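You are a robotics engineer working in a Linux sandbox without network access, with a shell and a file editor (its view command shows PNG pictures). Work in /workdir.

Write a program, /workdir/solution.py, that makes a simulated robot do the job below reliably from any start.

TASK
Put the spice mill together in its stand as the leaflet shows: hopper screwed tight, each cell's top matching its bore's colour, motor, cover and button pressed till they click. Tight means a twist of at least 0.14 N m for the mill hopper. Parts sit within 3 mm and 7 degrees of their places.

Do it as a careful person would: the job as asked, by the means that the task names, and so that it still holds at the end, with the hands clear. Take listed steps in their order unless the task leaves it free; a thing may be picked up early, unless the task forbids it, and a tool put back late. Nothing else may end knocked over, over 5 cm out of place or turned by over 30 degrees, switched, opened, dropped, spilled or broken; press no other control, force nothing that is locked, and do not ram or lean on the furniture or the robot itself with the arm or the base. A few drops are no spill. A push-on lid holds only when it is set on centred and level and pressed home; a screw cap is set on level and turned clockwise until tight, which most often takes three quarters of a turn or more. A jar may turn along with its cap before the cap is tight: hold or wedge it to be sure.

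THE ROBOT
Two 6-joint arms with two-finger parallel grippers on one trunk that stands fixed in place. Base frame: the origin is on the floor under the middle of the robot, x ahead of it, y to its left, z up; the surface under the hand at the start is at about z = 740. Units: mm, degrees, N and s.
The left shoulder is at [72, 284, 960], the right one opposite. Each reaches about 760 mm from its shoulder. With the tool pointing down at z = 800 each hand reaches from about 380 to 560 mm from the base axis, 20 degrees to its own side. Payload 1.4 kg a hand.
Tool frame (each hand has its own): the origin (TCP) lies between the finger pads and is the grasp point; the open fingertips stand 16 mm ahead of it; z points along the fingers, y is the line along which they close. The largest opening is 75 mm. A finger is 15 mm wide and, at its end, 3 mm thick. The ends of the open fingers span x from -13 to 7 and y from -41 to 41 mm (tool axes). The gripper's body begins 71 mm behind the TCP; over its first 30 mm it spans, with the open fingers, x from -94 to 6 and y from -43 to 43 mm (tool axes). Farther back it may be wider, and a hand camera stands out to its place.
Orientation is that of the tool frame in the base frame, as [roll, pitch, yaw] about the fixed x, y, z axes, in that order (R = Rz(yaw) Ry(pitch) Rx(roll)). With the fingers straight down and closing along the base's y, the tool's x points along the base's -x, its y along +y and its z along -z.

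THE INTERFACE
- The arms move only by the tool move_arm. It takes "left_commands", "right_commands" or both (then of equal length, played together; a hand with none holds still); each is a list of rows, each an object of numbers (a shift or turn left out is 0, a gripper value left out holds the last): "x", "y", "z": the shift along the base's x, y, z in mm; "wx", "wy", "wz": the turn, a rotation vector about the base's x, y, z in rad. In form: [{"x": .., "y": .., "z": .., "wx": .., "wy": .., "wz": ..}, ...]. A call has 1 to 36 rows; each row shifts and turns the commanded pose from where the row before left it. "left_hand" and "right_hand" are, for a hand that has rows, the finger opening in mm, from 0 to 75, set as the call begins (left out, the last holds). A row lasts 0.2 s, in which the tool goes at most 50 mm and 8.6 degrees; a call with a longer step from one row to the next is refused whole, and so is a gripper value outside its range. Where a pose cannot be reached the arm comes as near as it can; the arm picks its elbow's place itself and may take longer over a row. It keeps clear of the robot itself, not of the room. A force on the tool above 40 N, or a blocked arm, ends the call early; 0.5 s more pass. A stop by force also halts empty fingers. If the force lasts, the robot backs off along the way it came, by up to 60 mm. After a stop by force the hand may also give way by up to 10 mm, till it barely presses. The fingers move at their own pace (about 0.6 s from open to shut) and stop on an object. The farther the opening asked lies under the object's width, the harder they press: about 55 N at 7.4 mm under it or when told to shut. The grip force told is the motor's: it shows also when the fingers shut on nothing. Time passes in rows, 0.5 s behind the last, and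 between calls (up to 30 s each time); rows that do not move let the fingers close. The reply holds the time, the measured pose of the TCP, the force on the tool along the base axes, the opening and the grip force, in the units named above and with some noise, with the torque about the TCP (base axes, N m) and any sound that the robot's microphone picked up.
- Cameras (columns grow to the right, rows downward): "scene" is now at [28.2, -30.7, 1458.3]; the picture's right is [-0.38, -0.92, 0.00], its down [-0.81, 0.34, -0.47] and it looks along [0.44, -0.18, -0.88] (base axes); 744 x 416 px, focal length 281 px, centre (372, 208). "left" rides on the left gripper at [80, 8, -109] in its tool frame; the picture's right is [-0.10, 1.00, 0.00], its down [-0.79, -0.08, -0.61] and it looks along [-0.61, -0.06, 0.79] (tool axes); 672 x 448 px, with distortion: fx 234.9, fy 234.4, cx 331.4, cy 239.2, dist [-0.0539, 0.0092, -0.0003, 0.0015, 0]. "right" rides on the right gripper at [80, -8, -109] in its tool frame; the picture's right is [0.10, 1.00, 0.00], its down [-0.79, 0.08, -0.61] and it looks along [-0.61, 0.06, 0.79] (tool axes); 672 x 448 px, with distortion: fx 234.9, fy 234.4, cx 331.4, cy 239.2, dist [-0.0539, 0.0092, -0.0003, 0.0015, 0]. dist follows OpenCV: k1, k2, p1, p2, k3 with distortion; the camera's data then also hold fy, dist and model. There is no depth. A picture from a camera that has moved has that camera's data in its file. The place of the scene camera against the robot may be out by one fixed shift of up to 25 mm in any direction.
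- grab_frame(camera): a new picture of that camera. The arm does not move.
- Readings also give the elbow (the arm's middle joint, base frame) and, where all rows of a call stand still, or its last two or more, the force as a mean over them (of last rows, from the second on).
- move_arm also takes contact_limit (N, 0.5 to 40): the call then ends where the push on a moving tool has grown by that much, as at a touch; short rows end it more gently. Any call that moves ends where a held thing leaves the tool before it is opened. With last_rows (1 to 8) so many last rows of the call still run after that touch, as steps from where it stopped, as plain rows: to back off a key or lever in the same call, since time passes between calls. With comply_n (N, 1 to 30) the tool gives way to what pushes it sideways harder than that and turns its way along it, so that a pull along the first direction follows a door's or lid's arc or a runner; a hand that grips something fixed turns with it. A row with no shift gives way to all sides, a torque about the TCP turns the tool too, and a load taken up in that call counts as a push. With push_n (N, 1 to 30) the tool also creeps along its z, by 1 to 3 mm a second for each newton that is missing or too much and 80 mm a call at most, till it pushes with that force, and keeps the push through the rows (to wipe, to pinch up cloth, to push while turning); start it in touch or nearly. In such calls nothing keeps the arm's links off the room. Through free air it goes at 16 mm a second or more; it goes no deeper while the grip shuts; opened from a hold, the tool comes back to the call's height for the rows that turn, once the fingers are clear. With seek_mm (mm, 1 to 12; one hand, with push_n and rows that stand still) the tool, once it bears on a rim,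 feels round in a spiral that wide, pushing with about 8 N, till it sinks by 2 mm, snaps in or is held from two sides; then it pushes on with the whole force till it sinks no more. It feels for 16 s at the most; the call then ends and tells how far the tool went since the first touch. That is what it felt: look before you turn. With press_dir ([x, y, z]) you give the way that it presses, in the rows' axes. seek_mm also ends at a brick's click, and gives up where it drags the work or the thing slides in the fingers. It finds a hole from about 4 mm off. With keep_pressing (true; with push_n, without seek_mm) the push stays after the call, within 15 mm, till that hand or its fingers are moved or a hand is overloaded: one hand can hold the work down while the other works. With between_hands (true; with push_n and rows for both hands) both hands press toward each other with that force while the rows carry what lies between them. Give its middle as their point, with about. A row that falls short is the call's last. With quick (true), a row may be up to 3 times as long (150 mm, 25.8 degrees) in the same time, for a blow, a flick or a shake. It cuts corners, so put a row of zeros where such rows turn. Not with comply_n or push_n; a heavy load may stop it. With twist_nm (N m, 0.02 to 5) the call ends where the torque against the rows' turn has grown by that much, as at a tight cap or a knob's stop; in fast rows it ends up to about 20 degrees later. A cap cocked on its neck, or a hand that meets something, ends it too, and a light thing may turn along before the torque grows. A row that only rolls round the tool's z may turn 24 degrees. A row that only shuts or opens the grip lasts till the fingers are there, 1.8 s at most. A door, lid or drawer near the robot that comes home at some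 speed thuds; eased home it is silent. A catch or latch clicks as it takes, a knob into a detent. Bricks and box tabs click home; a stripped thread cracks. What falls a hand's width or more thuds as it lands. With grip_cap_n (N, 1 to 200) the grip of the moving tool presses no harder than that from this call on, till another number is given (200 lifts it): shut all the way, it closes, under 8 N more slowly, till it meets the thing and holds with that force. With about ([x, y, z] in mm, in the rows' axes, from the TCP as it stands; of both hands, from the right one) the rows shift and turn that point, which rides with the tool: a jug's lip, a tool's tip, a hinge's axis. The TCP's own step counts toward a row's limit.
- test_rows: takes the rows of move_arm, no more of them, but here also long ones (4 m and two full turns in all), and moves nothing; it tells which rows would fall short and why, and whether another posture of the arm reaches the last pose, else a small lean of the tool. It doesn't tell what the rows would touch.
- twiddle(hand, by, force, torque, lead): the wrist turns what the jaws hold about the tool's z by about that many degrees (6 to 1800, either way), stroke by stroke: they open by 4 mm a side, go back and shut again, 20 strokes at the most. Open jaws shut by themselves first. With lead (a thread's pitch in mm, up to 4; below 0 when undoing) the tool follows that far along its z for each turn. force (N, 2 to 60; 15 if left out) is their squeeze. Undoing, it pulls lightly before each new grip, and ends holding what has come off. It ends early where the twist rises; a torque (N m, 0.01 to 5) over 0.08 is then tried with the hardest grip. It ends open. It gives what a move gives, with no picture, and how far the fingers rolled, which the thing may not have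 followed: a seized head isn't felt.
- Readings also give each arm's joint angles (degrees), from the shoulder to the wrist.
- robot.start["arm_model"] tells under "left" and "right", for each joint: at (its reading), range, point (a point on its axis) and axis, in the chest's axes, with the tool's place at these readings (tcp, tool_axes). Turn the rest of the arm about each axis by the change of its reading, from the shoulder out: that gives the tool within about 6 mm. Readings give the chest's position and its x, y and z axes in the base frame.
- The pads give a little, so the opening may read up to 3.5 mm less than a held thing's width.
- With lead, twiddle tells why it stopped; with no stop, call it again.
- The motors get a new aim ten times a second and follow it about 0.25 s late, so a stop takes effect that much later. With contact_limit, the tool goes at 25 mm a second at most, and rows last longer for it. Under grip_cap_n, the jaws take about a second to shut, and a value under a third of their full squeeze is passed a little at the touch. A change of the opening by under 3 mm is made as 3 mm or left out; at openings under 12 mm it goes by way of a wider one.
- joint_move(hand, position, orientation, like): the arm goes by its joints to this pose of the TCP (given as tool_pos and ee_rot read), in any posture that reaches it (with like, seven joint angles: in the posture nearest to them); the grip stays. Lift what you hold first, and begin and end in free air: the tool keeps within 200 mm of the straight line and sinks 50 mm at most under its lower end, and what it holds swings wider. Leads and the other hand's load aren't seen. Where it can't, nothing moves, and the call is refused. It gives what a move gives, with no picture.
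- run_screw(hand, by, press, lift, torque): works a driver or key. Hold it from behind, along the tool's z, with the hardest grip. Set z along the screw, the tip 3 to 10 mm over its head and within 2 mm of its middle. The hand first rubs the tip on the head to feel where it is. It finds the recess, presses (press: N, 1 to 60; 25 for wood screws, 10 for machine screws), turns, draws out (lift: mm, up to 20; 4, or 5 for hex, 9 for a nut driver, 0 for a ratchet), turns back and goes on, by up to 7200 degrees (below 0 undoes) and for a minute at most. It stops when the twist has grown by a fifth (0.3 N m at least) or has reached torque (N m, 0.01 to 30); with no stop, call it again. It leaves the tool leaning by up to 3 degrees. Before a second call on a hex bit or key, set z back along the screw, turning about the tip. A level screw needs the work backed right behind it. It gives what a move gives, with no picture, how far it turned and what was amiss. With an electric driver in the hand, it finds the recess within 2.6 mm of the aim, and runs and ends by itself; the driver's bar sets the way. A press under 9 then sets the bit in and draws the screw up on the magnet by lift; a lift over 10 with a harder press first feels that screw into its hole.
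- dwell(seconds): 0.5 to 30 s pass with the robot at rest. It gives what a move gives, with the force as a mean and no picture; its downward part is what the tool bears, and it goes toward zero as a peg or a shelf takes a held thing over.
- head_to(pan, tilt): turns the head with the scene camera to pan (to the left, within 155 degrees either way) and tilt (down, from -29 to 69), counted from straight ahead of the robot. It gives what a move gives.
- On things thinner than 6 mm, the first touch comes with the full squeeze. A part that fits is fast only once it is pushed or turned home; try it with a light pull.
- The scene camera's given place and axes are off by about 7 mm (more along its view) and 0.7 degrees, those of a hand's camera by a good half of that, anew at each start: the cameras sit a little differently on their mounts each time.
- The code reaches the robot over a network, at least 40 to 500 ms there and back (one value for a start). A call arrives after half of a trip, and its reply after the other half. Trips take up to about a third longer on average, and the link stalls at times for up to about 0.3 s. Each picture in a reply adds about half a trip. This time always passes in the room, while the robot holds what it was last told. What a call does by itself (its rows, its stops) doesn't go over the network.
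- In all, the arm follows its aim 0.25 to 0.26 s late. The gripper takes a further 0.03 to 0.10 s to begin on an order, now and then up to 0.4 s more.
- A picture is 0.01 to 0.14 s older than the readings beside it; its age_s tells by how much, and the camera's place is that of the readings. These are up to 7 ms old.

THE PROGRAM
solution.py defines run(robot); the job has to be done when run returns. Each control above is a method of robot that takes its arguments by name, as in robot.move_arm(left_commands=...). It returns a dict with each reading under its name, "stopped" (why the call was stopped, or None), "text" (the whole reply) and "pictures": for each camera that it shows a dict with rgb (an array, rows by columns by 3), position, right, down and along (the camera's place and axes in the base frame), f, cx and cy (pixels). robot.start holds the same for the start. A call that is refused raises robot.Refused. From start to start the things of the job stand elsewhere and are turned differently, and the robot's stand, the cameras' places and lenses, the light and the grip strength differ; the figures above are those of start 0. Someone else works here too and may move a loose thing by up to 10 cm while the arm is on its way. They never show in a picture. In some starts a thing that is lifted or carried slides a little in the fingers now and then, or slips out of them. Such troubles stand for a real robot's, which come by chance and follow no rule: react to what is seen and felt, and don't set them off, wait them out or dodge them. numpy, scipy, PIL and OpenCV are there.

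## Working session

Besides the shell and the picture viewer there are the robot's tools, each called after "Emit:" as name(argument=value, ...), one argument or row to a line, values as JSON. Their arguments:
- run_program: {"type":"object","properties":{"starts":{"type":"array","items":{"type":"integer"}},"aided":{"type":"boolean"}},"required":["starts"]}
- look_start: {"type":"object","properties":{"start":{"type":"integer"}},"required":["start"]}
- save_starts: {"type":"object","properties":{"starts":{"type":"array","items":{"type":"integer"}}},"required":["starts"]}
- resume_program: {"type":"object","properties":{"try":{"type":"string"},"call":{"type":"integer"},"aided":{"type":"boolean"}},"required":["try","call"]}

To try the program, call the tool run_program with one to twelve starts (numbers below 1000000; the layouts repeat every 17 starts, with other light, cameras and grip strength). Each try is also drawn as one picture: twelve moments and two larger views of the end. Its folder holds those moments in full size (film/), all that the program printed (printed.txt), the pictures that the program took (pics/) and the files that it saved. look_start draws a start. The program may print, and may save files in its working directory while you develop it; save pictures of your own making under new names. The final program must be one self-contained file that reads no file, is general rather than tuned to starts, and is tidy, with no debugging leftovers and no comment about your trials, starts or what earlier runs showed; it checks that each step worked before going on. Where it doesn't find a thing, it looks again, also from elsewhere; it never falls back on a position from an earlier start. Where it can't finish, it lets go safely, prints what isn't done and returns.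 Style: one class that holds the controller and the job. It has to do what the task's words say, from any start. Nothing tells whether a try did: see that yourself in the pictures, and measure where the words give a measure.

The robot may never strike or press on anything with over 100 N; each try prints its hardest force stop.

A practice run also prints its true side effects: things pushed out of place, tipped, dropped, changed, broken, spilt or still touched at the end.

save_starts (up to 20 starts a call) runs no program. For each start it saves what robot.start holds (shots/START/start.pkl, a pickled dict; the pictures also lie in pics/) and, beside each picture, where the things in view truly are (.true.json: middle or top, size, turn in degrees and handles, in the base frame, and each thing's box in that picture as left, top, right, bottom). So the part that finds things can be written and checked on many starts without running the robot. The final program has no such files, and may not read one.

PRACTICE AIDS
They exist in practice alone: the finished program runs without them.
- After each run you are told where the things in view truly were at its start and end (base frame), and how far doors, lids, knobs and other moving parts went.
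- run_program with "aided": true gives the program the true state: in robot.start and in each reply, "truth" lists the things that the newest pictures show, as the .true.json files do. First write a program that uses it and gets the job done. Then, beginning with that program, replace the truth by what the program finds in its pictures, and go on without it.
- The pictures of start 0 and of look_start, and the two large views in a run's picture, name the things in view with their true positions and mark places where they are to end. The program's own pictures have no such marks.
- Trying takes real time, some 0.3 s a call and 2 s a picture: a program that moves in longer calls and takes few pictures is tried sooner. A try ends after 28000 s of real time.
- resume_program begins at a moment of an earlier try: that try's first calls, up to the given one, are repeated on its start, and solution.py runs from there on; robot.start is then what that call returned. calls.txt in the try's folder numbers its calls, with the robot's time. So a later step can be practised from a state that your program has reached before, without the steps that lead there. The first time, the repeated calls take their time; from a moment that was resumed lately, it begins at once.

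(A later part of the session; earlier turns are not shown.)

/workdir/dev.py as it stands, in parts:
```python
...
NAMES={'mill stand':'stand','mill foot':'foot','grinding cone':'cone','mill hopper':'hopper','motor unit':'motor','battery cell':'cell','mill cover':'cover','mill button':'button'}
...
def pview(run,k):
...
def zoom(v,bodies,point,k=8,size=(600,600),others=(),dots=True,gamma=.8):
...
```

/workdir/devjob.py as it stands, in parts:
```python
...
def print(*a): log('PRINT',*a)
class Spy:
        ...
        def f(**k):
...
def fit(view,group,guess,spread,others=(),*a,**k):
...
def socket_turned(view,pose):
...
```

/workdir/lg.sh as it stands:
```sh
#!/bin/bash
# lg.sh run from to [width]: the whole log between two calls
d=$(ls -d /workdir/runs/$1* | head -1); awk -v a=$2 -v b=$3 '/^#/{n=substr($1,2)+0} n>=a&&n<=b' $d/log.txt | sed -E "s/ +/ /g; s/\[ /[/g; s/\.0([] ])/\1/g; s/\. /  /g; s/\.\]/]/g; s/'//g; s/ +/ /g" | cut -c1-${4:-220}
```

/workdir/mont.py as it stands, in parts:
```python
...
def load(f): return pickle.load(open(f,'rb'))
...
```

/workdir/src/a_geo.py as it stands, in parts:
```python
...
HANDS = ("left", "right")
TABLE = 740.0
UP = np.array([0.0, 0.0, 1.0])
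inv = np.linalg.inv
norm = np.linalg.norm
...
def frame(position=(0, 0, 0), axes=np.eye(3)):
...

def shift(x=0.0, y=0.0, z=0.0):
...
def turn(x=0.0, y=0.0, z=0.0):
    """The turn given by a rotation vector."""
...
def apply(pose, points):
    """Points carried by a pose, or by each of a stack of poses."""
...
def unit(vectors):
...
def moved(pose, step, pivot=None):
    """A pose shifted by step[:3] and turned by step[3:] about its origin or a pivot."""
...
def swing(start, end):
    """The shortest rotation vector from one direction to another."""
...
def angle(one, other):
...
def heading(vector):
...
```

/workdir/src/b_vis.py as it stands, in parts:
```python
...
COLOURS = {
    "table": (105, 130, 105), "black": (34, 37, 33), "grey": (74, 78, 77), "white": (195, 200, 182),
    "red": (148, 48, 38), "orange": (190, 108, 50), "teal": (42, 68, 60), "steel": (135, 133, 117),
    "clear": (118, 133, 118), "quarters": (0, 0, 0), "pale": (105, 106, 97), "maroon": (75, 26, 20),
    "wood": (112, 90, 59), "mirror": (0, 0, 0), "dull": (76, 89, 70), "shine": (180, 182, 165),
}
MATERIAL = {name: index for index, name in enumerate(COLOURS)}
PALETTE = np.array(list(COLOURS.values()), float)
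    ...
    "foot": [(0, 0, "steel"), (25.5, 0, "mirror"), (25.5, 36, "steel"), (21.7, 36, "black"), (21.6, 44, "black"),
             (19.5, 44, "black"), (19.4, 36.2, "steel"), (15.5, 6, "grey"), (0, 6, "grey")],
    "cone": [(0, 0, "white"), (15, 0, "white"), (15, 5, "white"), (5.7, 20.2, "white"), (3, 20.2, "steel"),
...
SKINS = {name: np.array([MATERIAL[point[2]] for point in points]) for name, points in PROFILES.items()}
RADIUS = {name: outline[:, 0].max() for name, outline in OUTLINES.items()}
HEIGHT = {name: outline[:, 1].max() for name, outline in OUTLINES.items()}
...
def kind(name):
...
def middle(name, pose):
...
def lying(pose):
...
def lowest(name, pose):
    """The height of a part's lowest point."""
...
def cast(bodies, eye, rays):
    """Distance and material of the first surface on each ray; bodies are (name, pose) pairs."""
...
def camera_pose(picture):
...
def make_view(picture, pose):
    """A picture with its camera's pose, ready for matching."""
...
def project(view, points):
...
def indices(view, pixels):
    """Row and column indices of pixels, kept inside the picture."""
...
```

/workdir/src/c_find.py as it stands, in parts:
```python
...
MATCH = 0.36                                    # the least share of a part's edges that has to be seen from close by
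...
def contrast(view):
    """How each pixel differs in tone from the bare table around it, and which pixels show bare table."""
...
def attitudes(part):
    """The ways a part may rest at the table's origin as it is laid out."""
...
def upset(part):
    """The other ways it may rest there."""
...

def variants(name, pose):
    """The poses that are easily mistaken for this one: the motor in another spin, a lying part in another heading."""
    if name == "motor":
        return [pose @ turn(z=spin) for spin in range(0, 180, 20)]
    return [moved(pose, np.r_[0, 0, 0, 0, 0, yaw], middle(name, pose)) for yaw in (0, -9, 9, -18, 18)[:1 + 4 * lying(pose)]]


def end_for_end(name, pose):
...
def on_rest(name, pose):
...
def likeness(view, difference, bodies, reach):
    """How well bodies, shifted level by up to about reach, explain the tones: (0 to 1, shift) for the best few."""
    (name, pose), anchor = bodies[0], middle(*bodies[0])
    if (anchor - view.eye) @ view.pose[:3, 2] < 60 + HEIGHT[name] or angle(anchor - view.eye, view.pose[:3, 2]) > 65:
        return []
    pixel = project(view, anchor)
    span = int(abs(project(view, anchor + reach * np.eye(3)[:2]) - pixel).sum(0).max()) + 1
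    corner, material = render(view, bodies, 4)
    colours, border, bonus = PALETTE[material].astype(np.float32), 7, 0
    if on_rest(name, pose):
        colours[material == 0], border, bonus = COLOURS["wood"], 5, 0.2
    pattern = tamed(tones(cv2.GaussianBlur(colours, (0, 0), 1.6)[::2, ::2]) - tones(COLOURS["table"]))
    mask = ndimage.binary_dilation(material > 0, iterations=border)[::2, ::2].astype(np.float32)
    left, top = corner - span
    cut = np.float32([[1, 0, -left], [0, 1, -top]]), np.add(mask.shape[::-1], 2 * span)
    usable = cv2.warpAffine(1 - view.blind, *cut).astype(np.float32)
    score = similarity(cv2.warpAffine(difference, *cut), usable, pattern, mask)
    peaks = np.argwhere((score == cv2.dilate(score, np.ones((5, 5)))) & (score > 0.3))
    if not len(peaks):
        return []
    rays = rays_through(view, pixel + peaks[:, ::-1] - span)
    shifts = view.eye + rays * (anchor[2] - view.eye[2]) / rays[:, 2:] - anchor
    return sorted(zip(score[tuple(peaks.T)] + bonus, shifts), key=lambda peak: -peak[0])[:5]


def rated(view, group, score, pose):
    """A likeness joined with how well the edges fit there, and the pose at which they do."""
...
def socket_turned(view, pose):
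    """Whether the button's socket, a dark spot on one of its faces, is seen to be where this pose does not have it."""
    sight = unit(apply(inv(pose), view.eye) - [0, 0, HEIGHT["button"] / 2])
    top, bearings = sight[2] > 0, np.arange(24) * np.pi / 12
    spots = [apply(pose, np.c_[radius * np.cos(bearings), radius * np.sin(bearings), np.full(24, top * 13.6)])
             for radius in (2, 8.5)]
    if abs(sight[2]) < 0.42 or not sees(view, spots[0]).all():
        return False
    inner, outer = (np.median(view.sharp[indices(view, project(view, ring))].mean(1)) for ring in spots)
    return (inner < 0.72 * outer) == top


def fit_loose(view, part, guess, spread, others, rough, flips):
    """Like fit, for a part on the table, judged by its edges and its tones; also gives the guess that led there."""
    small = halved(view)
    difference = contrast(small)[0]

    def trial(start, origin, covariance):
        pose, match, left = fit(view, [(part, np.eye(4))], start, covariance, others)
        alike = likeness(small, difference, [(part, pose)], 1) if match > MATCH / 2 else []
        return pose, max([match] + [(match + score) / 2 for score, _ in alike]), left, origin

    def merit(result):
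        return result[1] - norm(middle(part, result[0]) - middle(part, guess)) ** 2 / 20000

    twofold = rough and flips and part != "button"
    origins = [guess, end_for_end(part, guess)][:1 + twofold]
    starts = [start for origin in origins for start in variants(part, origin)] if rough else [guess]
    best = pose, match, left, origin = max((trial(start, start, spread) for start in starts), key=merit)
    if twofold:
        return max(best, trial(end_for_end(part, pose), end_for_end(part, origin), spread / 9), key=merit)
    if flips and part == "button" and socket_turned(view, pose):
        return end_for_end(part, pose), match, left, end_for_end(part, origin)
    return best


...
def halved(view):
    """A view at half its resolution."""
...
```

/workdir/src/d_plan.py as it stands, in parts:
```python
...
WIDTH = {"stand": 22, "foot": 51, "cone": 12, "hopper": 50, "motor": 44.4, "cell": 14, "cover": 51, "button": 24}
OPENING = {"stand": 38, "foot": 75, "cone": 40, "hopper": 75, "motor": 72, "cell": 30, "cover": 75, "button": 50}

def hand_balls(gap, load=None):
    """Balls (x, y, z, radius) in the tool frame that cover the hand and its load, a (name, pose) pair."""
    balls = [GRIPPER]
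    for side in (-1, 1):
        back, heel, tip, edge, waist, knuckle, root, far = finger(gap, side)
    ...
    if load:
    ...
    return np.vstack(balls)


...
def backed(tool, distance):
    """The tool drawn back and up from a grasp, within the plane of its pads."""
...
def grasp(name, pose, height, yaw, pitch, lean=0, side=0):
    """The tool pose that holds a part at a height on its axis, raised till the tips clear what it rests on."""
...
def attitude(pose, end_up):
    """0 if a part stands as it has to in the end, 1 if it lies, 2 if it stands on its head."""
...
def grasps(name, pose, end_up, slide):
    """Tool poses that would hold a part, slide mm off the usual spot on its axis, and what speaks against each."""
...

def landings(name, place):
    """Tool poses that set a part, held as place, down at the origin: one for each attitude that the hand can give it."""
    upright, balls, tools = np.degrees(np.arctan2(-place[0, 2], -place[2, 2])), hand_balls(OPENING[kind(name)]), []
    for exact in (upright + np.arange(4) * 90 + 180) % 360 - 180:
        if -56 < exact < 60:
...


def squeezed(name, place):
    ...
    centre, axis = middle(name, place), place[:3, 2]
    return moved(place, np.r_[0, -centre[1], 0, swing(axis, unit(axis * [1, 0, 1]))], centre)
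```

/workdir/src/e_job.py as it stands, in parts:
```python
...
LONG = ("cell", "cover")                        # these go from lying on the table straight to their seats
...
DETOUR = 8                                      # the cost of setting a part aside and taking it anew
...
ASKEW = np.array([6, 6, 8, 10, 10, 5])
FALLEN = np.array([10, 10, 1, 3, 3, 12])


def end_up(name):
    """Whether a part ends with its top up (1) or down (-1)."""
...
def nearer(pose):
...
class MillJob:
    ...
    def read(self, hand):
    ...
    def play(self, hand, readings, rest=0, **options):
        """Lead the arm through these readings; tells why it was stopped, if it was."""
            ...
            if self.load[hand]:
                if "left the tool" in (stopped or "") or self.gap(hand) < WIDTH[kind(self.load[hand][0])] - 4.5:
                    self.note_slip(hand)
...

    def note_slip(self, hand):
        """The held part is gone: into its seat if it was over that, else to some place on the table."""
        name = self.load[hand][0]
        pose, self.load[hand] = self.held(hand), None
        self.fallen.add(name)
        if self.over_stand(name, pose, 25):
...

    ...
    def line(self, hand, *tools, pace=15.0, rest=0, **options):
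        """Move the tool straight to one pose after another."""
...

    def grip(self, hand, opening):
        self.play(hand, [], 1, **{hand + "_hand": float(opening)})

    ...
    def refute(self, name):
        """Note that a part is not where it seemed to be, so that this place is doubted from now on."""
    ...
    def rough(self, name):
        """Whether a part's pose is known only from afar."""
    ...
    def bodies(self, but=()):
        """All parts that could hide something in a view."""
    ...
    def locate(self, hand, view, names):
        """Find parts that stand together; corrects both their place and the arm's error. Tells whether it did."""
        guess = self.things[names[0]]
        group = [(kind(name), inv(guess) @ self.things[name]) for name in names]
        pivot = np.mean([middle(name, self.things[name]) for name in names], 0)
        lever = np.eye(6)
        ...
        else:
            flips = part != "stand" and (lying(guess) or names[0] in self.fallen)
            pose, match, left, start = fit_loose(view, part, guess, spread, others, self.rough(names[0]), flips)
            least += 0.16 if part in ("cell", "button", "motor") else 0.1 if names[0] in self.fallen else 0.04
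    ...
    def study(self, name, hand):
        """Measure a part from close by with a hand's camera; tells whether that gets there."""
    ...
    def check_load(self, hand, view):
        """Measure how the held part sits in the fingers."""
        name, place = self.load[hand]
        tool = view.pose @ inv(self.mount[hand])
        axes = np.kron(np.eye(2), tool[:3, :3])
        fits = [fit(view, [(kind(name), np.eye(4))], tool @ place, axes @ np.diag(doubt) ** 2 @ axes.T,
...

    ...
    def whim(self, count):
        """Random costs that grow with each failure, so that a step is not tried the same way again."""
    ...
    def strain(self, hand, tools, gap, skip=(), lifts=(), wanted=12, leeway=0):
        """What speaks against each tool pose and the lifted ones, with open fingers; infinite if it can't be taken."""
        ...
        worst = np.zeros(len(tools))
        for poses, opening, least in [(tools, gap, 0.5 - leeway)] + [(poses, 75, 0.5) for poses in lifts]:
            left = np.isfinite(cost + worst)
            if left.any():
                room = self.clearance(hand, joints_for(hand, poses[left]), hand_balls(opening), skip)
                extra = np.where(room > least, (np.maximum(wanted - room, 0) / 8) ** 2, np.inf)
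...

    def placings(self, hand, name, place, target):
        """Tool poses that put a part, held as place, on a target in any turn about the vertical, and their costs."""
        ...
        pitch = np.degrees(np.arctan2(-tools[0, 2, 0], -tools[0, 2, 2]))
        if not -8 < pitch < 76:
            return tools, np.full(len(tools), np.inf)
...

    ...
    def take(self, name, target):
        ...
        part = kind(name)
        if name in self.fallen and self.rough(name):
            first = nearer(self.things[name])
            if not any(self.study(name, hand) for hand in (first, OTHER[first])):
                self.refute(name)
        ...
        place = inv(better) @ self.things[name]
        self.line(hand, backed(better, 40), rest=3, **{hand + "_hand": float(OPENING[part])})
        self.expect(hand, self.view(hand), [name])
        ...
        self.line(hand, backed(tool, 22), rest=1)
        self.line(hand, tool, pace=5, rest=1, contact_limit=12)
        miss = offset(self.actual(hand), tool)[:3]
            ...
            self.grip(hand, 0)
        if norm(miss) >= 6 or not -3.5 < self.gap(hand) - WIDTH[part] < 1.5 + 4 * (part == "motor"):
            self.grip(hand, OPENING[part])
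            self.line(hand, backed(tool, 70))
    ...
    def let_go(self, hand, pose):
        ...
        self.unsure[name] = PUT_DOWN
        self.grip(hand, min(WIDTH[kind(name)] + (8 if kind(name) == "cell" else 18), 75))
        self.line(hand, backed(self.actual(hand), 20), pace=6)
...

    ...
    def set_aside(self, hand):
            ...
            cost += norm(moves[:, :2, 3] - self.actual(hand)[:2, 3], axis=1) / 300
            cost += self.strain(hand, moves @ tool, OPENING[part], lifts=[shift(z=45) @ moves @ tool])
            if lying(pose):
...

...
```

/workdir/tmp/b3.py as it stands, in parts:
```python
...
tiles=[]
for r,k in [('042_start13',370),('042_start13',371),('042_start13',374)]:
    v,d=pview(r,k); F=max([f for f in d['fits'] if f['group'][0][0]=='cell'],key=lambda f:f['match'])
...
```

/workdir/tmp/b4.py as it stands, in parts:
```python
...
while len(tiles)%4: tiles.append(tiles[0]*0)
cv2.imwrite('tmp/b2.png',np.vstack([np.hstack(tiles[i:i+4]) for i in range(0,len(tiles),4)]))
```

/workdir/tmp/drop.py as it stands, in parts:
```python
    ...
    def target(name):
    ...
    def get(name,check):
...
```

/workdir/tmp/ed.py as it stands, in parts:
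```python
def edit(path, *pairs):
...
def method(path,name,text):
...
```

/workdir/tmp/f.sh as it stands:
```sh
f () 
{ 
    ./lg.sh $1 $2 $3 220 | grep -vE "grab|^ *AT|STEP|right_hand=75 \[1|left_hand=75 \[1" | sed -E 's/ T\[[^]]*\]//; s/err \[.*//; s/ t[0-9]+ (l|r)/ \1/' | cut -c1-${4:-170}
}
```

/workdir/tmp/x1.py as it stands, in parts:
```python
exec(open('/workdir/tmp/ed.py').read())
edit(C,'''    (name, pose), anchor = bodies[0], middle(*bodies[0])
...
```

```bash
cd /workdir; cat > tmp/h2.py <<'E'
exec(open('/workdir/dev.py').read())
R=load('/workdir/tmp/h1.pkl'); import collections
W=float(sys.argv[1]); M=float(sys.argv[2])
st=collections.defaultdict(collections.Counter)
for c,res,t in R:
    r,k,name,m,no,tilt,pos=c; part=kind(name)
    sc=[(1-W)*a+W*b for p,a,b in res]; sc[0]+=M; j=int(np.argmax(sc)); p=res[j][0]; p0=res[0][0]
    def ok(p):
        t=angle(p[:3,2],UP)
        return abs(t-tilt)<20 or (part=='button' and abs(180-t-tilt)<20)
    same=angle(p[:3,2],p0[:3,2])<25 or (part=='button' and angle(-p[:3,2],p0[:3,2])<25)
    st[part][('same' if same else 'chg')+('+' if ok(p0) else '-')+('+' if ok(p) else '-')]+=1
    if not same or not ok(p): print(r[2:],k,name,'t',tilt,'NO' if no else '','old %.2f %.2f'%res[0][1:],int(angle(p0[:3,2],UP)),int(heading(p0[:3,2])),'new %.2f %.2f'%res[j][1:],int(angle(p[:3,2],UP)),int(heading(p[:3,2])),'' if ok(p) else 'WRONG')
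for p in st: print(p,dict(st[p]))
E
python tmp/h2.py 0.5 0.03
```

```text
1_start3 18 foot t 90 NO old 0.29 0.43 178 174 new 0.59 0.84 90 -92 
1_start3 20 foot t 90 NO old 0.25 0.49 2 -120 new 0.59 0.85 90 -93 
2_start13 33 foot t 90 NO old 0.33 0.50 3 -34 new 0.74 0.45 89 -161 
2_start13 41 foot t 90 NO old 0.34 0.30 179 27 new 0.55 0.51 88 -162 
2_start15 15 button t 180  old 0.79 0.56 90 -17 new 0.86 0.57 179 105 
2_start15 16 button t 180  old 0.64 0.48 90 -29 new 0.77 0.48 178 40 
2_start15 267 motor t 0 NO old 0.25 0.30 92 -172 new 0.66 0.45 0 -48 
2_start15 270 motor t 0 NO old 0.27 0.35 96 -155 new 0.71 0.90 1 0 
2_start15 273 motor t 0 NO old 0.35 0.60 92 -20 new 0.74 0.89 1 -20 
2_start2 422 button t 0  old 0.76 0.89 89 168 new 0.87 0.88 179 169 
2_start2 423 button t 0  old 0.57 0.84 90 166 new 0.89 0.85 179 -176 
2_start2 424 button t 0  old 0.51 0.76 88 166 new 0.88 0.84 0 57 
2_start2 426 button t 0 NO old 0.31 0.62 90 85 new 0.91 0.89 178 38 
2_start2 432 button t 0 NO old 0.14 0.30 89 45 new 0.95 0.86 1 170 
3_start1 23 foot t 32 NO old 0.36 0.30 2 139 new 0.36 0.30 2 139 WRONG
3_start1 25 foot t 32 NO old 0.27 0.30 179 31 new 0.25 0.49 1 106 WRONG
3_start1 27 foot t 32 NO old 0.35 0.30 3 138 new 0.35 0.30 3 138 WRONG
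3_start1 100 button t 90  old 0.48 0.62 4 -81 new 0.79 0.65 89 -168 
3_start1 101 button t 90  old 0.63 0.66 4 -74 new 0.81 0.68 88 -170 
3_start1 102 button t 90  old 0.66 0.64 3 -77 new 0.82 0.65 91 9 
3_start12 47 button t 180  old 0.80 0.87 90 -179 new 0.88 0.87 1 152 
3_start12 48 button t 180  old 0.62 0.82 91 -171 new 0.90 0.81 1 -175 
3_start12 49 button t 180  old 0.52 0.78 92 -173 new 0.91 0.81 1 -166 
3_start12 51 button t 90  old 0.39 0.75 0 60 new 0.91 0.77 90 -118 
3_start12 52 button t 90  old 0.40 0.70 1 21 new 0.84 0.77 89 61 
3_start12 54 button t 90  old 0.47 0.67 3 123 new 0.93 0.70 88 60 
3_start12 55 button t 90  old 0.57 0.76 4 50 new 0.64 0.76 90 135 
3_start12 56 button t 90  old 0.41 0.81 3 142 new 0.87 0.88 90 58 
3_start15 30 foot t 90 NO old 0.30 0.55 178 -79 new 0.58 0.70 89 63 
3_start6 27 foot t 90  old 0.45 0.54 91 -27 new 0.59 0.77 89 152 
3_start6 28 foot t 90  old 0.50 0.48 91 -27 new 0.60 0.72 90 152 
3_start6 30 foot t 90  old 0.42 0.69 90 63 new 0.66 0.89 89 -115 
3_start6 31 foot t 90  old 0.40 0.67 90 63 new 0.71 0.90 91 -115 
foot {'same++': 98, 'chg-+': 5, 'same--': 2, 'chg--': 1, 'chg++': 4}
cone {'same++': 84}
hopper {'same++': 56}
motor {'same++': 82, 'chg-+': 3}
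cell {'same++': 93}
cover {'same++': 68}
button {'same++': 69, 'chg-+': 18}
```

```bash
cd /workdir; cat > tmp/x2.py <<'EOF'
exec(open('/workdir/tmp/ed.py').read())
method(C,'fit_loose','''def other_attitude(view, part, guess, spread, others):
    """The pose of a fallen part if a close view shows that it rests otherwise than guessed, else None."""
    small = halved(view)
    difference = contrast(small)[0]

    def alike(pose, reach):
        return (likeness(small, difference, [(part, pose)], reach) or [(0.3, np.zeros(3))])[0]

    def trial(start, covariance):
        pose, match, _ = fit(view, [(part, np.eye(4))], start, covariance, others, 3)
        return match + alike(pose, 1)[0], pose

    def best_of(poses, doubt):
        hits = sorted(((*alike(pose, 20), pose) for pose in shift(*centre[:2]) @ np.array(poses)),
                      key=lambda hit: -hit[0])
        return max((trial(frame(way) @ pose, np.diag(doubt) ** 2) for rank, (_, way, pose) in enumerate(hits)
                    if rank < 5 or abs(pose[2, 2]) > 0.99), key=lambda result: result[0])

    merit, pose = trial(guess, spread)
    centre = middle(part, pose if merit > 0.9 else guess)
    options = [(merit + 0.06, pose), trial(end_for_end(part, pose), spread),
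               best_of(attitudes(part) + upset(part), [5, 5, 3, 2, 2, 8])]
    if max(merit for merit, _ in options) < 1.15:
        merit, pose = best_of(leaning(part), [5, 5, 3, 8, 8, 8])
        options.append((merit - 0.1, pose))
    pose = max(options, key=lambda option: option[0])[1]
    if part == "button":
        pose = end_for_end(part, pose) if pose[:3, 2] @ guess[:3, 2] < 0 else pose
        pose = end_for_end(part, pose) if socket_turned(view, pose) else pose
    return pose if angle(pose[:3, 2], guess[:3, 2]) > 12 else None


def fit_loose(view, part, guess, spread, others, rough, flips):
    """Like fit, for a part on the table, judged by its edges and its tones; also gives the guess that led there."""
    small = halved(view)
    difference = contrast(small)[0]

    def trial(start, origin, covariance):
        pose, match, left = fit(view, [(part, np.eye(4))], start, covariance, others)
        alike = likeness(small, difference, [(part, pose)], 1) if match > MATCH / 2 else []
        rating = (match + (alike[0][0] if alike else 0.3)) / 2
        merit = rating - norm(middle(part, pose) - middle(part, guess)) ** 2 / 20000
        return merit, pose, max(match, rating), left, origin

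    origins = [guess, end_for_end(part, guess)][:1 + flips]
    starts = [start for origin in origins for start in variants(part, origin)] if rough else [guess]
    best = max((trial(start, start, spread) for start in starts), key=lambda result: result[0])
    if rough and flips:
        flipped = trial(end_for_end(part, best[1]), end_for_end(part, best[4]), spread / 9)
        best = max(best, flipped, key=lambda result: result[0])
    return best[1:]
''')
edit(C,'''def variants(name, pose):''','''def leaning(part):
    """Ways it may rest there against something else."""
    poses = [turn(z=yaw) @ turn(y=tilt) @ shift(z=-HEIGHT[part] / 2) for yaw in range(0, 360, 30)
             for tilt in ((70, 110) if HEIGHT[part] > 3 * RADIUS[part] else (25, 65, 115, 155))]
    return [shift(z=TABLE - lowest(part, pose)) @ pose for pose in poses]


def variants(name, pose):''','0.72 * outer','0.82 * outer')
edit(E,'''        guess = self.things[names[0]]
        group = [(kind(name), inv(guess) @ self.things[name]) for name in names]
''','''        if names[0] in self.fallen - {"stand", *self.built}:
            spread = np.diag(np.maximum(self.unsure[names[0]], [6, 6, 4, 2, 2, 5])) ** 2.0
            pose = other_attitude(view, kind(names[0]), self.things[names[0]], spread, self.bodies(names))
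            if pose is not None:
                self.things[names[0]], self.unsure[names[0]] = pose, TUMBLED
        guess = self.things[names[0]]
        group = [(kind(name), inv(guess) @ self.things[name]) for name in names]
''','''            flips = part != "stand" and (lying(guess) or names[0] in self.fallen)
''','''            flips = lying(guess) and names[0] not in self.fallen
''','''FALLEN = np.array([10, 10, 1, 3, 3, 12])
''','''FALLEN = np.array([10, 10, 1, 3, 3, 12])
TUMBLED = np.array([8, 8, 4, 4, 4, 5])
''',
'''        if name in self.fallen and self.rough(name):
            first = nearer(self.things[name])
            if not any(''','''        for _ in range((name in self.fallen and self.rough(name)) * (1 + (part == "button"))):
            first = nearer(self.things[name])
            if not any(''',
'self.line(hand, tool, pace=5, rest=1, contact_limit=12)','self.line(hand, tool, pace=3, rest=1, contact_limit=12)')
EOF
python tmp/x2.py; cat > tmp/h3.py <<'E'
exec(open('/workdir/dev.py').read())
tiles=[]
for r,k,part in [('043_start1',23,'foot'),('043_start1',25,'foot'),('043_start1',27,'foot'),('043_start6',26,'foot'),('043_start12',47,'button'),('043_start12',51,'button'),('043_start1',100,'button'),('042_start13',33,'foot')]:
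    v,d=pview(r,k); FF=[f for f in d['fits'] if f['group'][0][0]==part]; F=max(FF,key=lambda f:f['match']); v.pose=F['cam']; v.eye=v.pose[:3,3]
    t=time.time(); p=other_attitude(v,part,F['guess'],np.diag([10,10,4,3,3,12.])**2,F['others']); 
    if p is None: print(k,None); p=F['pose']
    q=fit_loose(v,part,p,np.diag([8,8,4,4,4,5.])**2,F['others'],False,False)
    print(r,k,'%.1fs'%(time.time()-t),middle(part,p),angle(p[:3,2],UP).round(),heading(p[:3,2]).round(),q[1].round(2),[(t['centre'],t['tilt']) for t in d['truth'] if NAMES.get(t['name'])==part])
    a=zoom(v,[(part,p)],middle(part,p),k=3.5,size=(450,450),gamma=.7); cv2.putText(a,str(k),(3,15),0,.5,(0,255,255),1); tiles.append(a)
cv2.imwrite('tmp/b2.png',np.vstack([np.hstack(tiles[i:i+4]) for i in range(0,len(tiles),4)]))
E
python tmp/h3.py
```

```text
043_start1 23 1.2s [612.94  55.92 765.32] 34.0 -111.0 0.43 [([304.0, 136.0, 771.0], 32)]
25 None
043_start1 25 1.7s [294.51 129.77 762.  ] 0.0 -157.0 0.35 [([304.0, 136.0, 771.0], 32)]
043_start1 27 1.3s [661.66   1.99 774.33] 96.0 -30.0 0.41 [([304.0, 136.0, 771.0], 32)]
26 None
043_start6 26 2.7s [471.57  88.62 766.02] 91.0 -28.0 0.69 [([469.0, 92.0, 765.0], 90)]
043_start12 47 0.8s [584.97  31.16 748.68] 179.0 -23.0 0.88 [([578.0, 30.0, 747.0], 180)]
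043_start12 51 1.0s [295.68 195.7  754.36] 89.0 61.0 0.9 [([295.0, 196.0, 752.0], 90)]
043_start1 100 0.9s [348.16 -51.41 751.09] 89.0 -168.0 0.79 [([352.0, -44.0, 752.0], 90)]
042_start13 33 0.8s [ 431.07 -320.24  763.5 ] 89.0 -162.0 0.75 [([427.0, -316.0, 766.0], 90)]
```

View /workdir/tmp/b2.png

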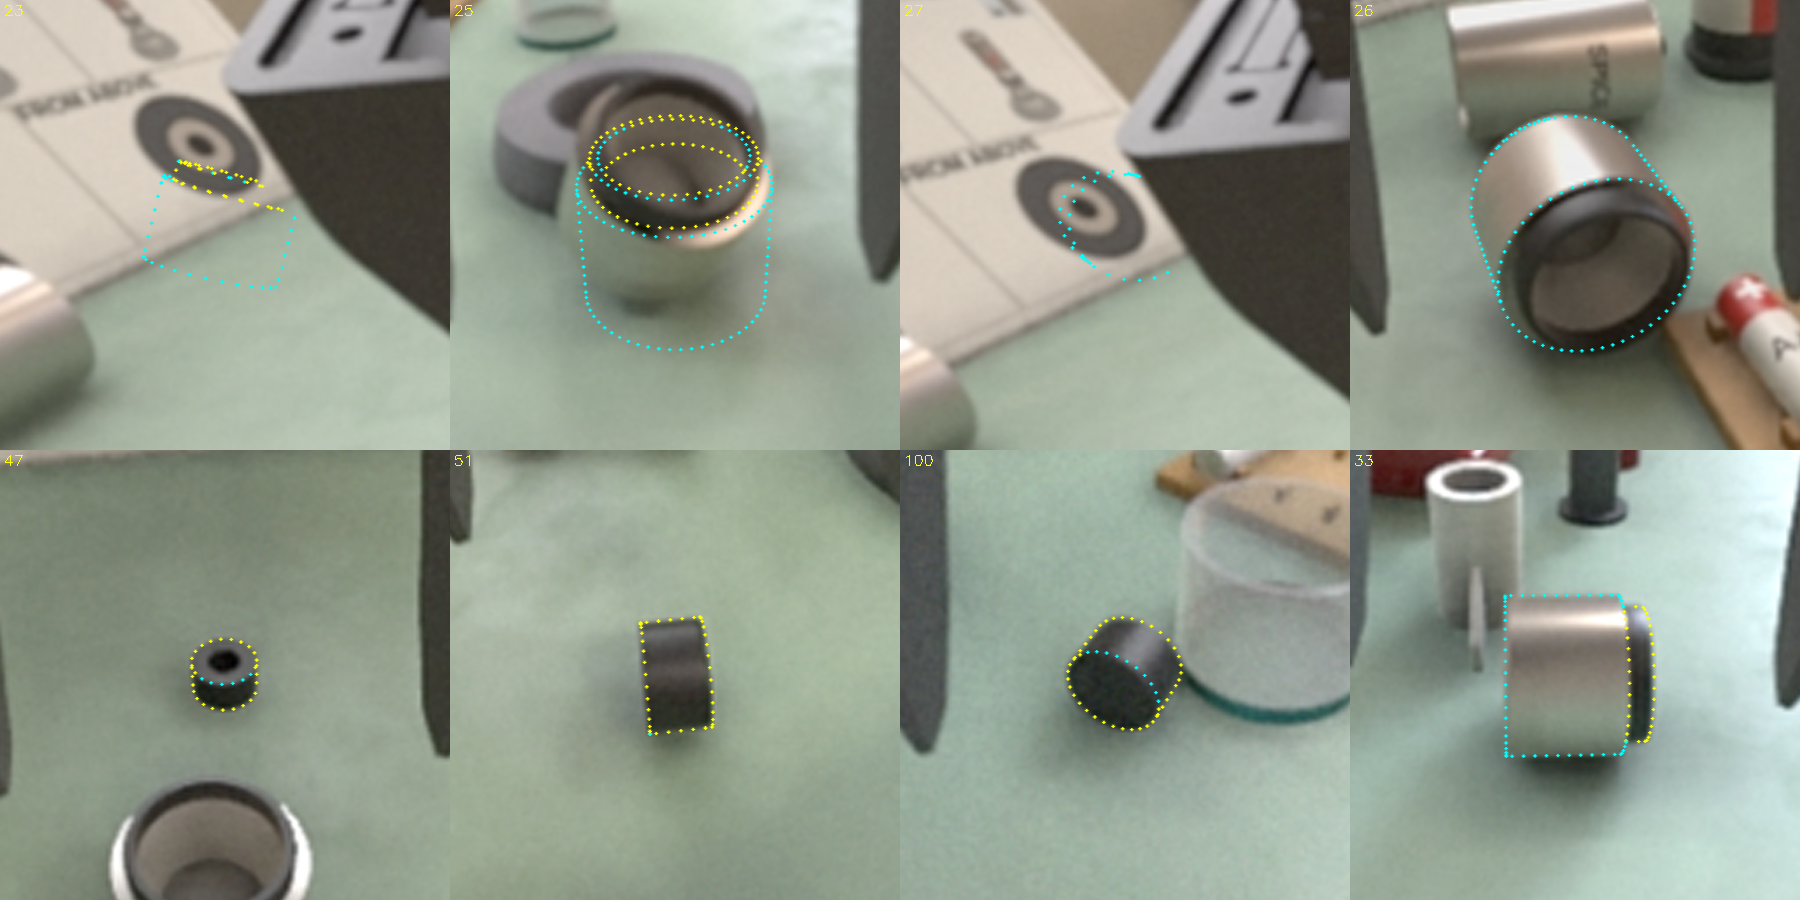

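```bash
cd /workdir; cat > tmp/h4.py <<'E'
exec(open('/workdir/dev.py').read())
tiles=[]
for r,k,part,gen in [('043_start1',25,'foot',leaning),('043_start6',26,'foot',toppled)]:
    v,d=pview(r,k); FF=[f for f in d['fits'] if f['group'][0][0]==part]; F=max(FF,key=lambda f:f['match']); v.pose=F['cam']; v.eye=v.pose[:3,3]
    small=halved(v); D=contrast(small)[0]; c=middle(part,F['guess']); out=[]
    for p in shift(*c[:2])@np.array(gen(part)):
        s,w=(likeness(small,D,[(part,p)],20) or [(.3,np.zeros(3))])[0]
        q,m,_=fit(v,[(part,np.eye(4))],frame(w)@p,np.diag([5,5,3,8,8,8.])**2,F['others'],3); s2=(likeness(small,D,[(part,q)],1) or [(.3,0)])[0][0]
        out.append((m+s2,m,s2,s,q,p))
    out.sort(key=lambda o:-o[0]); rk=sorted([o[3] for o in out],reverse=True)
    for o in out[:8]: print(k,'%.2f m %.2f tone %.2f pre %.2f rank %d'%(*o[:4],rk.index(o[3])),middle(part,o[4]),angle(o[4][:3,2],UP).round(),heading(o[4][:3,2]).round(),angle(o[5][:3,2],UP).round(),heading(o[5][:3,2]).round())
    for o in out[:4]: tiles.append(zoom(v,[(part,o[4])],middle(part,o[4]),k=3.5,size=(450,450),gamma=.7))
cv2.imwrite('tmp/b2.png',np.vstack([np.hstack(tiles[i:i+4]) for i in range(0,len(tiles),4)]))
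E
python tmp/h4.py
```

```text
25 0.94 m 0.64 tone 0.30 pre 0.31 rank 37 [296.33  98.45 769.79] 117.0 -89.0 115.0 -90.0
25 0.92 m 0.62 tone 0.30 pre 0.30 rank 40 [300.59 100.46 772.17] 112.0 -74.0 115.0 -60.0
25 0.90 m 0.52 tone 0.38 pre 0.43 rank 7 [298.36 121.4  769.77] 32.0 121.0 25.0 90.0
25 0.87 m 0.40 tone 0.47 pre 0.44 rank 6 [290.04 110.88 774.07] 67.0 73.0 65.0 60.0
25 0.87 m 0.55 tone 0.31 pre 0.32 rank 31 [291.64  98.72 769.34] 118.0 -113.0 115.0 -120.0
25 0.78 m 0.48 tone 0.30 pre 0.31 rank 33 [300.1  102.75 772.61] 109.0 -156.0 115.0 -150.0
25 0.77 m 0.37 tone 0.40 pre 0.42 rank 10 [294.5  109.16 771.88] 63.0 88.0 65.0 90.0
25 0.76 m 0.44 tone 0.32 pre 0.32 rank 29 [297.94 135.44 771.49] 154.0 -51.0 155.0 -30.0
26 1.01 m 0.57 tone 0.43 pre 0.42 rank 1 [466.3   90.96 765.09] 90.0 152.0 90.0 165.0
26 1.00 m 0.69 tone 0.31 pre 0.31 rank 9 [471.72  88.5  765.96] 91.0 -28.0 90.0 -30.0
26 1.00 m 0.57 tone 0.43 pre 0.43 rank 0 [466.27  90.98 765.11] 90.0 152.0 90.0 150.0
26 0.99 m 0.68 tone 0.31 pre 0.30 rank 15 [470.98  89.05 766.38] 91.0 -28.0 90.0 -45.0
26 0.87 m 0.45 tone 0.43 pre 0.38 rank 3 [464.89  92.37 766.84] 84.0 150.0 90.0 135.0
26 0.82 m 0.52 tone 0.30 pre 0.32 rank 8 [476.07  84.69 763.12] 88.0 -23.0 90.0 -15.0
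26 0.75 m 0.32 tone 0.43 pre 0.42 rank 2 [467.51  90.59 762.84] 92.0 173.0 90.0 180.0
26 0.68 m 0.32 tone 0.37 pre 0.34 rank 5 [465.1   89.16 764.79] 86.0 133.0 90.0 120.0
```

View /workdir/tmp/b2.png

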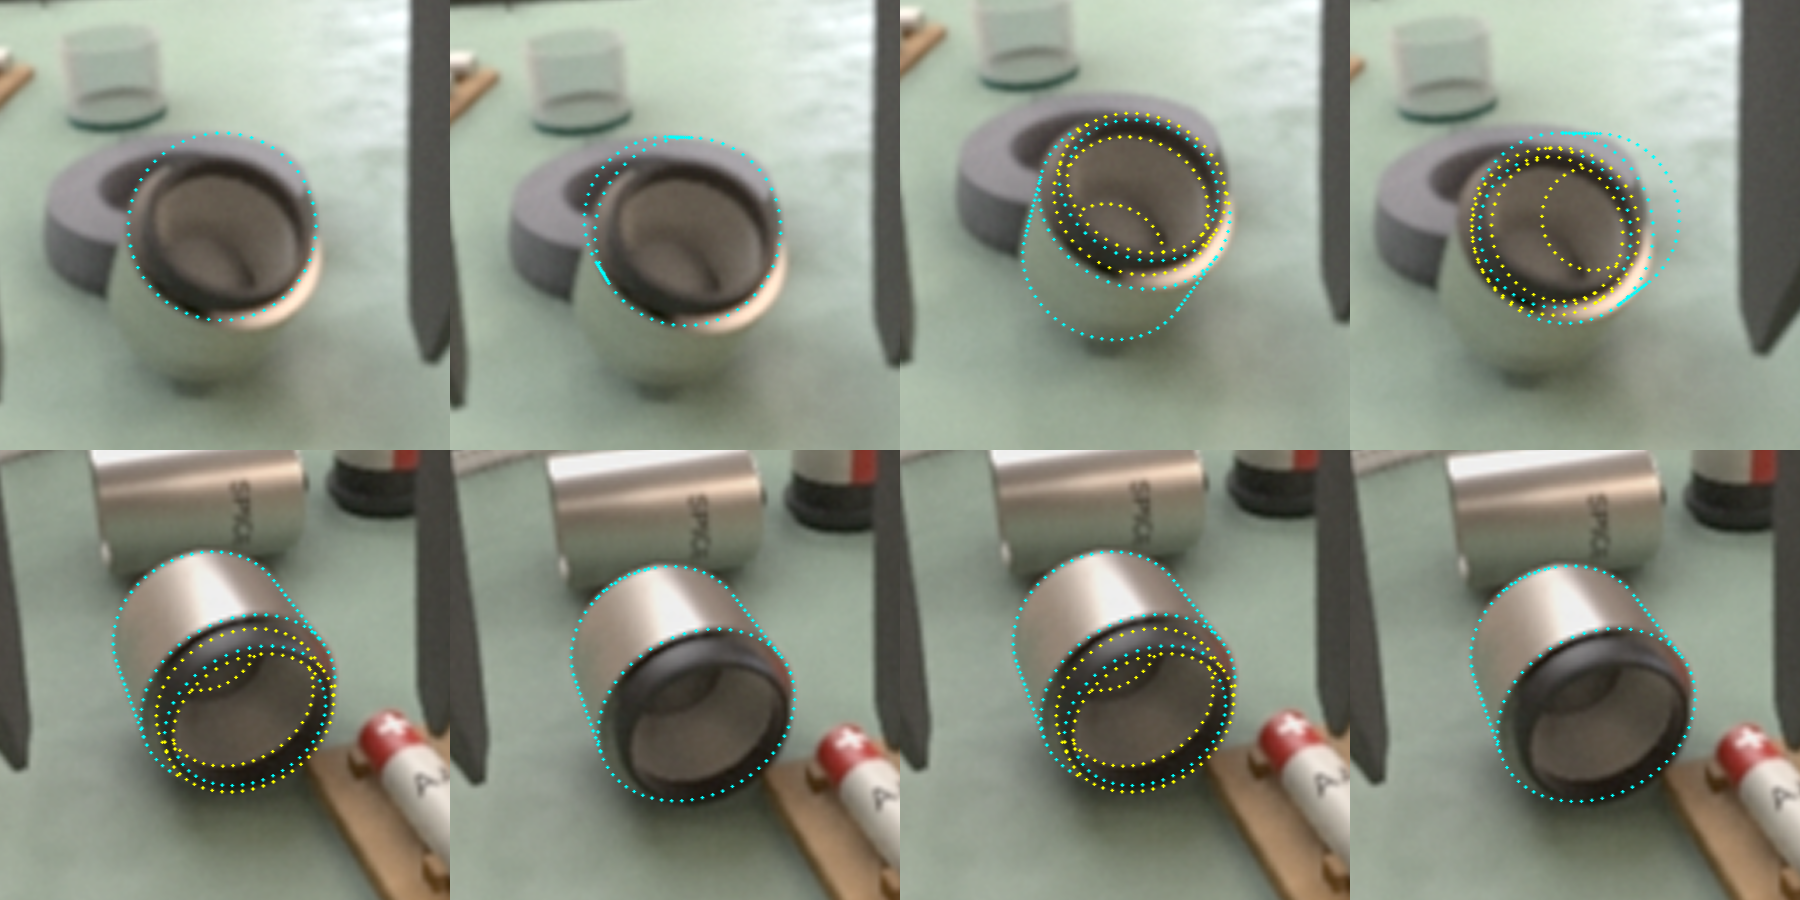

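```bash
cd /workdir; cat > tmp/h5.py <<'E'
exec(open('/workdir/dev.py').read())
import re
R=[r for r in load('/workdir/tmp/h1.pkl') if r[0][2]=='foot' and r[0][5] in (0,90)]
views=[]
for c,res,t in R[::2]:
    v,d=pview(c[0],c[1]); FF=[f for f in d['fits'] if f['group'][0][0]=='foot' and len(f['group'])==1]; F=max(FF,key=lambda f:f['match']); v.pose=F['cam']; v.eye=v.pose[:3,3]
    p=max(res,key=lambda r:r[1]+r[2])[0]; s=halved(v); views.append((v,s,contrast(s)[0],p,F['others']))
scenes=[]
for d in sorted(glob.glob('/workdir/runs/04[13]_*'))+sorted(glob.glob('/workdir/runs/039_*')):
    f=sorted(glob.glob(d+'/scene*.pkl'))[0]; pic,truth,sh,things,_,_=load(f)
    if 'foot' in things:
        v=make_view(pic,frame(sh)@camera_pose(pic)); scenes.append((v,contrast(v)[0],things['foot']))
# measured colour of the inner wall
for lie in (0,1):
    cols=[]
    for v,s,D,p,o in views:
        if lying(p)!=lie: continue
        b=np.arange(24)*np.pi/12; P=apply(p,np.c_[18*np.cos(b),18*np.sin(b),np.full(24,25)]); dist,mat=cast([('foot',p)],v.eye,unit(P-v.eye)); ok=abs(dist-norm(P-v.eye,axis=1))<2
        if ok.sum()>3: cols.append(np.median(v.rgb[indices(v,project(v,P[ok]))],0))
    print(lie,len(cols),np.percentile(cols,[10,50,90],axis=0).round())
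for col in [None,(110,105,90),(92,86,74),(75,70,60)]:
    if col: PALETTE=np.vstack([PALETTE[:len(COLOURS)],col]); SKINS['foot'][6:]=len(COLOURS)
    a=np.array([(lying(p),fit(v,[('foot',np.eye(4))],p,np.eye(6),o,1)[1],(likeness(s,D,[('foot',p)],1) or [(.3,0)])[0][0]) for v,s,D,p,o in views])
    b=np.array([rated(v,[('foot',np.eye(4))],likeness(v,D,[('foot',p)],5)[0][0],p)[0] for v,D,p in scenes])
    print(col,'standing',a[a[:,0]==0,1:].mean(0),a[a[:,0]==0,1:].min(0),'lying',a[a[:,0]==1,1:].mean(0),a[a[:,0]==1,1:].min(0),'scene',b.mean().round(2),np.sort(b)[:4])
E
python tmp/h5.py
```

```text
0 21 [[ 72.  65.  56.]
 [ 86.  76.  65.]
 [102.  91.  75.]]Traceback (most recent call last):
  File "/workdir/tmp/h5.py", line 20, in <module>
    print(lie,len(cols),np.percentile(cols,[10,50,90],axis=0).round())
                        ~~~~~~~~~~~~~^^^^^^^^^^^^^^^^^^^^^^^^
    return _quantile_unchecked(
        a, q, axis, out, overwrite_input, method, keepdims, weights)
    return _ureduce(a,
                    func=_quantile_ureduce_func,
    ...<5 lines>...
                    overwrite_input=overwrite_input,
                    method=method)
    r = func(a, **kwargs)
    result = _quantile(arr,
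                       quantiles=q,
    ...<2 lines>...
                       out=out,
                       weights=wgt)
    slices_having_nans = np.isnan(arr[-1, ...])
                                  ~~~^^^^^^^^^
IndexError: index -1 is out of bounds for axis 0 with size 0
```

```bash
cd /workdir; sed -i 's/^for lie in (0,1):/for lie in (0,):/' tmp/h5.py; python tmp/h5.py
```

```text
0 21 [[ 72.  65.  56.]
 [ 86.  76.  65.]
 [102.  91.  75.]]
None standing [0.56 0.74] [0.47 0.33] lying [0.65 0.79] [0.58 0.45] scene 0.79 [0.72 0.72 0.73 0.73]
(110, 105, 90) standing [0.56 0.75] [0.48 0.33] lying [0.65 0.79] [0.58 0.45] scene 0.79 [0.73 0.73 0.73 0.73]
(92, 86, 74) standing [0.56 0.75] [0.48 0.33] lying [0.65 0.79] [0.58 0.45] scene 0.79 [0.74 0.74 0.74 0.74]
(75, 70, 60) standing [0.56 0.75] [0.48 0.33] lying [0.65 0.79] [0.58 0.45] scene 0.8 [0.74 0.74 0.74 0.74]
```

```bash
cd /workdir; cat > tmp/x3.py <<'EOF'
exec(open('/workdir/tmp/ed.py').read())
edit(B,'"shine": (180, 182, 165),\n','"shine": (180, 182, 165),\n    "inside": (86, 78, 67),\n','(19.4, 36.2, "steel"), (15.5, 6, "grey"), (0, 6, "grey")]','(19.4, 36.2, "inside"), (15.5, 6, "inside"), (0, 6, "inside")]')
edit(C,'(score > 0.3))','(score > 0.1))','[(0.3, np.zeros(3))]','[(0.1, np.zeros(3))]','if alike else 0.3)','if alike else 0.1)','if rank < 5 or','if rank < 7 or')
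edit(D,'''def hand_balls(gap, load=None):''','''def by_ends(place):
    """Whether a part with this pose in the tool frame has its ends to the pads."""
    return abs(place[1, 2]) > 0.7


def width(name, place):
    return (HEIGHT if by_ends(place) else WIDTH)[kind(name)]


def opening(name, place):
    return min(HEIGHT[kind(name)] + 22.0, 75.0) if by_ends(place) else float(OPENING[kind(name)])


def hand_balls(gap, load=None):''',
'''def landings(name, place):''','''def end_grasps(name, pose):
    """Like grasps, with the pads on the ends of a lying part, by which it can only be moved to a better spot."""
    ways = [(heading(pose[:3, 2]) + side, pitch) for side in (-90, 90) for pitch in (-30, -15, 0, 15, 30, 38, 45, 50)]
    return (np.array([grasp(name, pose, HEIGHT[kind(name)] / 2, *way) for way in ways]),
            np.array([(pitch / 40) ** 2 for _, pitch in ways]))


def landings(name, place):''',
'''    upright, balls, tools = np.degrees(np.arctan2(-place[0, 2], -place[2, 2])), hand_balls(OPENING[kind(name)]), []
''','''    upright = 10 if by_ends(place) else np.degrees(np.arctan2(-place[0, 2], -place[2, 2]))
    balls, tools = hand_balls(opening(name, place)), []
''',
'''    return moved(place, np.r_[0, -centre[1], 0, swing(axis, unit(axis * [1, 0, 1]))], centre)''',
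'''    flat = unit(axis * ([0, 1, 0] if by_ends(place) else [1, 0, 1]))
    return moved(place, np.r_[0, -centre[1], 0, swing(axis, flat)], centre)''')
edit(E,'self.gap(hand) < WIDTH[kind(self.load[hand][0])] - 4.5','self.gap(hand) < width(*self.load[hand]) - 4.5',
'if not -8 < pitch < 76:','if by_ends(place) or not -8 < pitch < 76:',
'**{hand + "_hand": float(OPENING[part])})','**{hand + "_hand": opening(name, place)})',
'self.gap(hand) - WIDTH[part] < 1.5','self.gap(hand) - width(name, place) < 1.5','self.grip(hand, OPENING[part])','self.grip(hand, opening(name, place))',
'''        name = self.load[hand][0]
        self.things[name], self.load[hand] = pose, None
''','''        name, place = self.load[hand]
        self.things[name], self.load[hand] = pose, None
''','min(WIDTH[kind(name)] + (8','min(width(name, place) + (8','moves @ tool, OPENING[part], lifts','moves @ tool, opening(name, place), lifts',
'''    def grip(self, hand, opening):
        self.play(hand, [], 1, **{hand + "_hand": float(opening)})''','''    def grip(self, hand, gap):
        self.play(hand, [], 1, **{hand + "_hand": float(gap)})''',
'for poses, opening, least in','for poses, apart, least in','hand_balls(opening), skip)','hand_balls(apart), skip)')
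method(E,'plan','''    def choose(self, name, target, hands, tools, costs):
        """The hand and the one of these grasps by which a part is best taken to a target, or None."""
        pose, sign = self.things[name], end_up(name)
        skip = [other for other in self.things
                if other == name or on_rest(name, pose) and on_rest(other, self.things[other])]
        gap, costs = opening(name, inv(tools[0]) @ pose), costs + self.whim(len(costs))
        options, best, least = [], None, np.inf
        for hand in hands:
            cost = costs + self.strain(hand, tools, gap, skip, [backed(tools, 70)], leeway=3 * min(self.failures, 3))
            options += [(cost[index], hand, index) for index in np.flatnonzero(np.isfinite(cost))]
        for cost, hand, index in sorted(options)[:150]:
            if cost < least:
                place, now = inv(tools[index]) @ pose, attitude(pose, sign)
                stuck = now > (kind(name) in LONG) and all(attitude(tool @ place, sign) >= now
                                                           for tool in landings(name, place))
                cost += min(self.placings(hand, name, place, target)[1].min(), DETOUR + 8 * stuck)
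                if cost < least:
                    best, least = (hand, tools[index]), cost
        return best

    def plan(self, name, target, hands=HANDS):
        """The hand and grasp by which a part is best taken to a target."""
        pose = self.things[name]
        slide = self.random.uniform(-6, 6) * min(self.failures, 3) if on_rest(name, pose) else 0
        best = self.choose(name, target, hands, *grasps(name, pose, end_up(name), slide))
        if not best and lying(pose) and name not in ("cone", "cover"):
            best = self.choose(name, target, hands, *end_grasps(name, pose))
        if not best:
            if not self.study(name, nearer(pose)):
                self.refute(name)
            raise RuntimeError(f"no way to grasp the {kind(name)}")
        return best
''')
EOF
python tmp/x3.py; python tmp/h3.py | cut -c1-150; source tmp/f.sh; f 043_start15 533 565 200 | grep -v "^#"; grep "grab scene" runs/043_start15/log.txt | awk -F'[# ]' '($2>532 && $2<540) || ($2>244 && $2<250)'
```

```text
043_start1 23 1.2s [614.72  53.98 774.4 ] 30.0 -146.0 0.43 [([304.0, 136.0, 771.0], 32)]
043_start1 25 1.7s [298.57 121.92 770.09] 32.0 123.0 0.55 [([304.0, 136.0, 771.0], 32)]
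043_start1 27 1.2s [613.4   55.87 774.92] 29.0 -148.0 0.43 [([304.0, 136.0, 771.0], 32)]
043_start6 26 3.2s [466.31  90.97 765.08] 90.0 152.0 0.58 [([469.0, 92.0, 765.0], 90)]
043_start12 47 1.0s [584.97  31.16 748.68] 179.0 -23.0 0.88 [([578.0, 30.0, 747.0], 180)]
043_start12 51 1.1s [295.68 195.7  754.36] 89.0 61.0 0.9 [([295.0, 196.0, 752.0], 90)]
043_start1 100 1.0s [348.16 -51.41 751.09] 89.0 -168.0 0.79 [([352.0, -44.0, 752.0], 90)]
042_start13 33 0.8s [ 431.07 -320.24  763.5 ] 89.0 -162.0 0.75 [([427.0, -316.0, 766.0], 90)]
DROP cover [458 -134 819]
 DETECT 11s scene lost [button, cover] 
 DETECT 10s scene lost [button, cover] 
 DETECT 7s hand lost [button, cover] 
 DETECT 7s hand lost [button, cover] 
 DETECT 6s hand lost [button, cover] 
 DETECT 7s hand lost [button, cover] 
 DETECT 7s hand lost [button, cover] 
 DETECT 8s hand lost [button, cover] 
 DETECT 8s hand lost [button, cover] 
 DETECT 5s hand lost [button, cover] 
 DETECT 6s hand lost [button, cover] 
 DETECT 6s hand lost [button, cover] 
 DETECT 4s hand lost [button, cover] 
PRINT Trouble: the cover is nowhere to be seen.
 DETECT 11s scene lost [button, cover] 
 DETECT 10s scene lost [button, cover] 
#248 grab scene pic 65
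#536 grab scene pic 155
```

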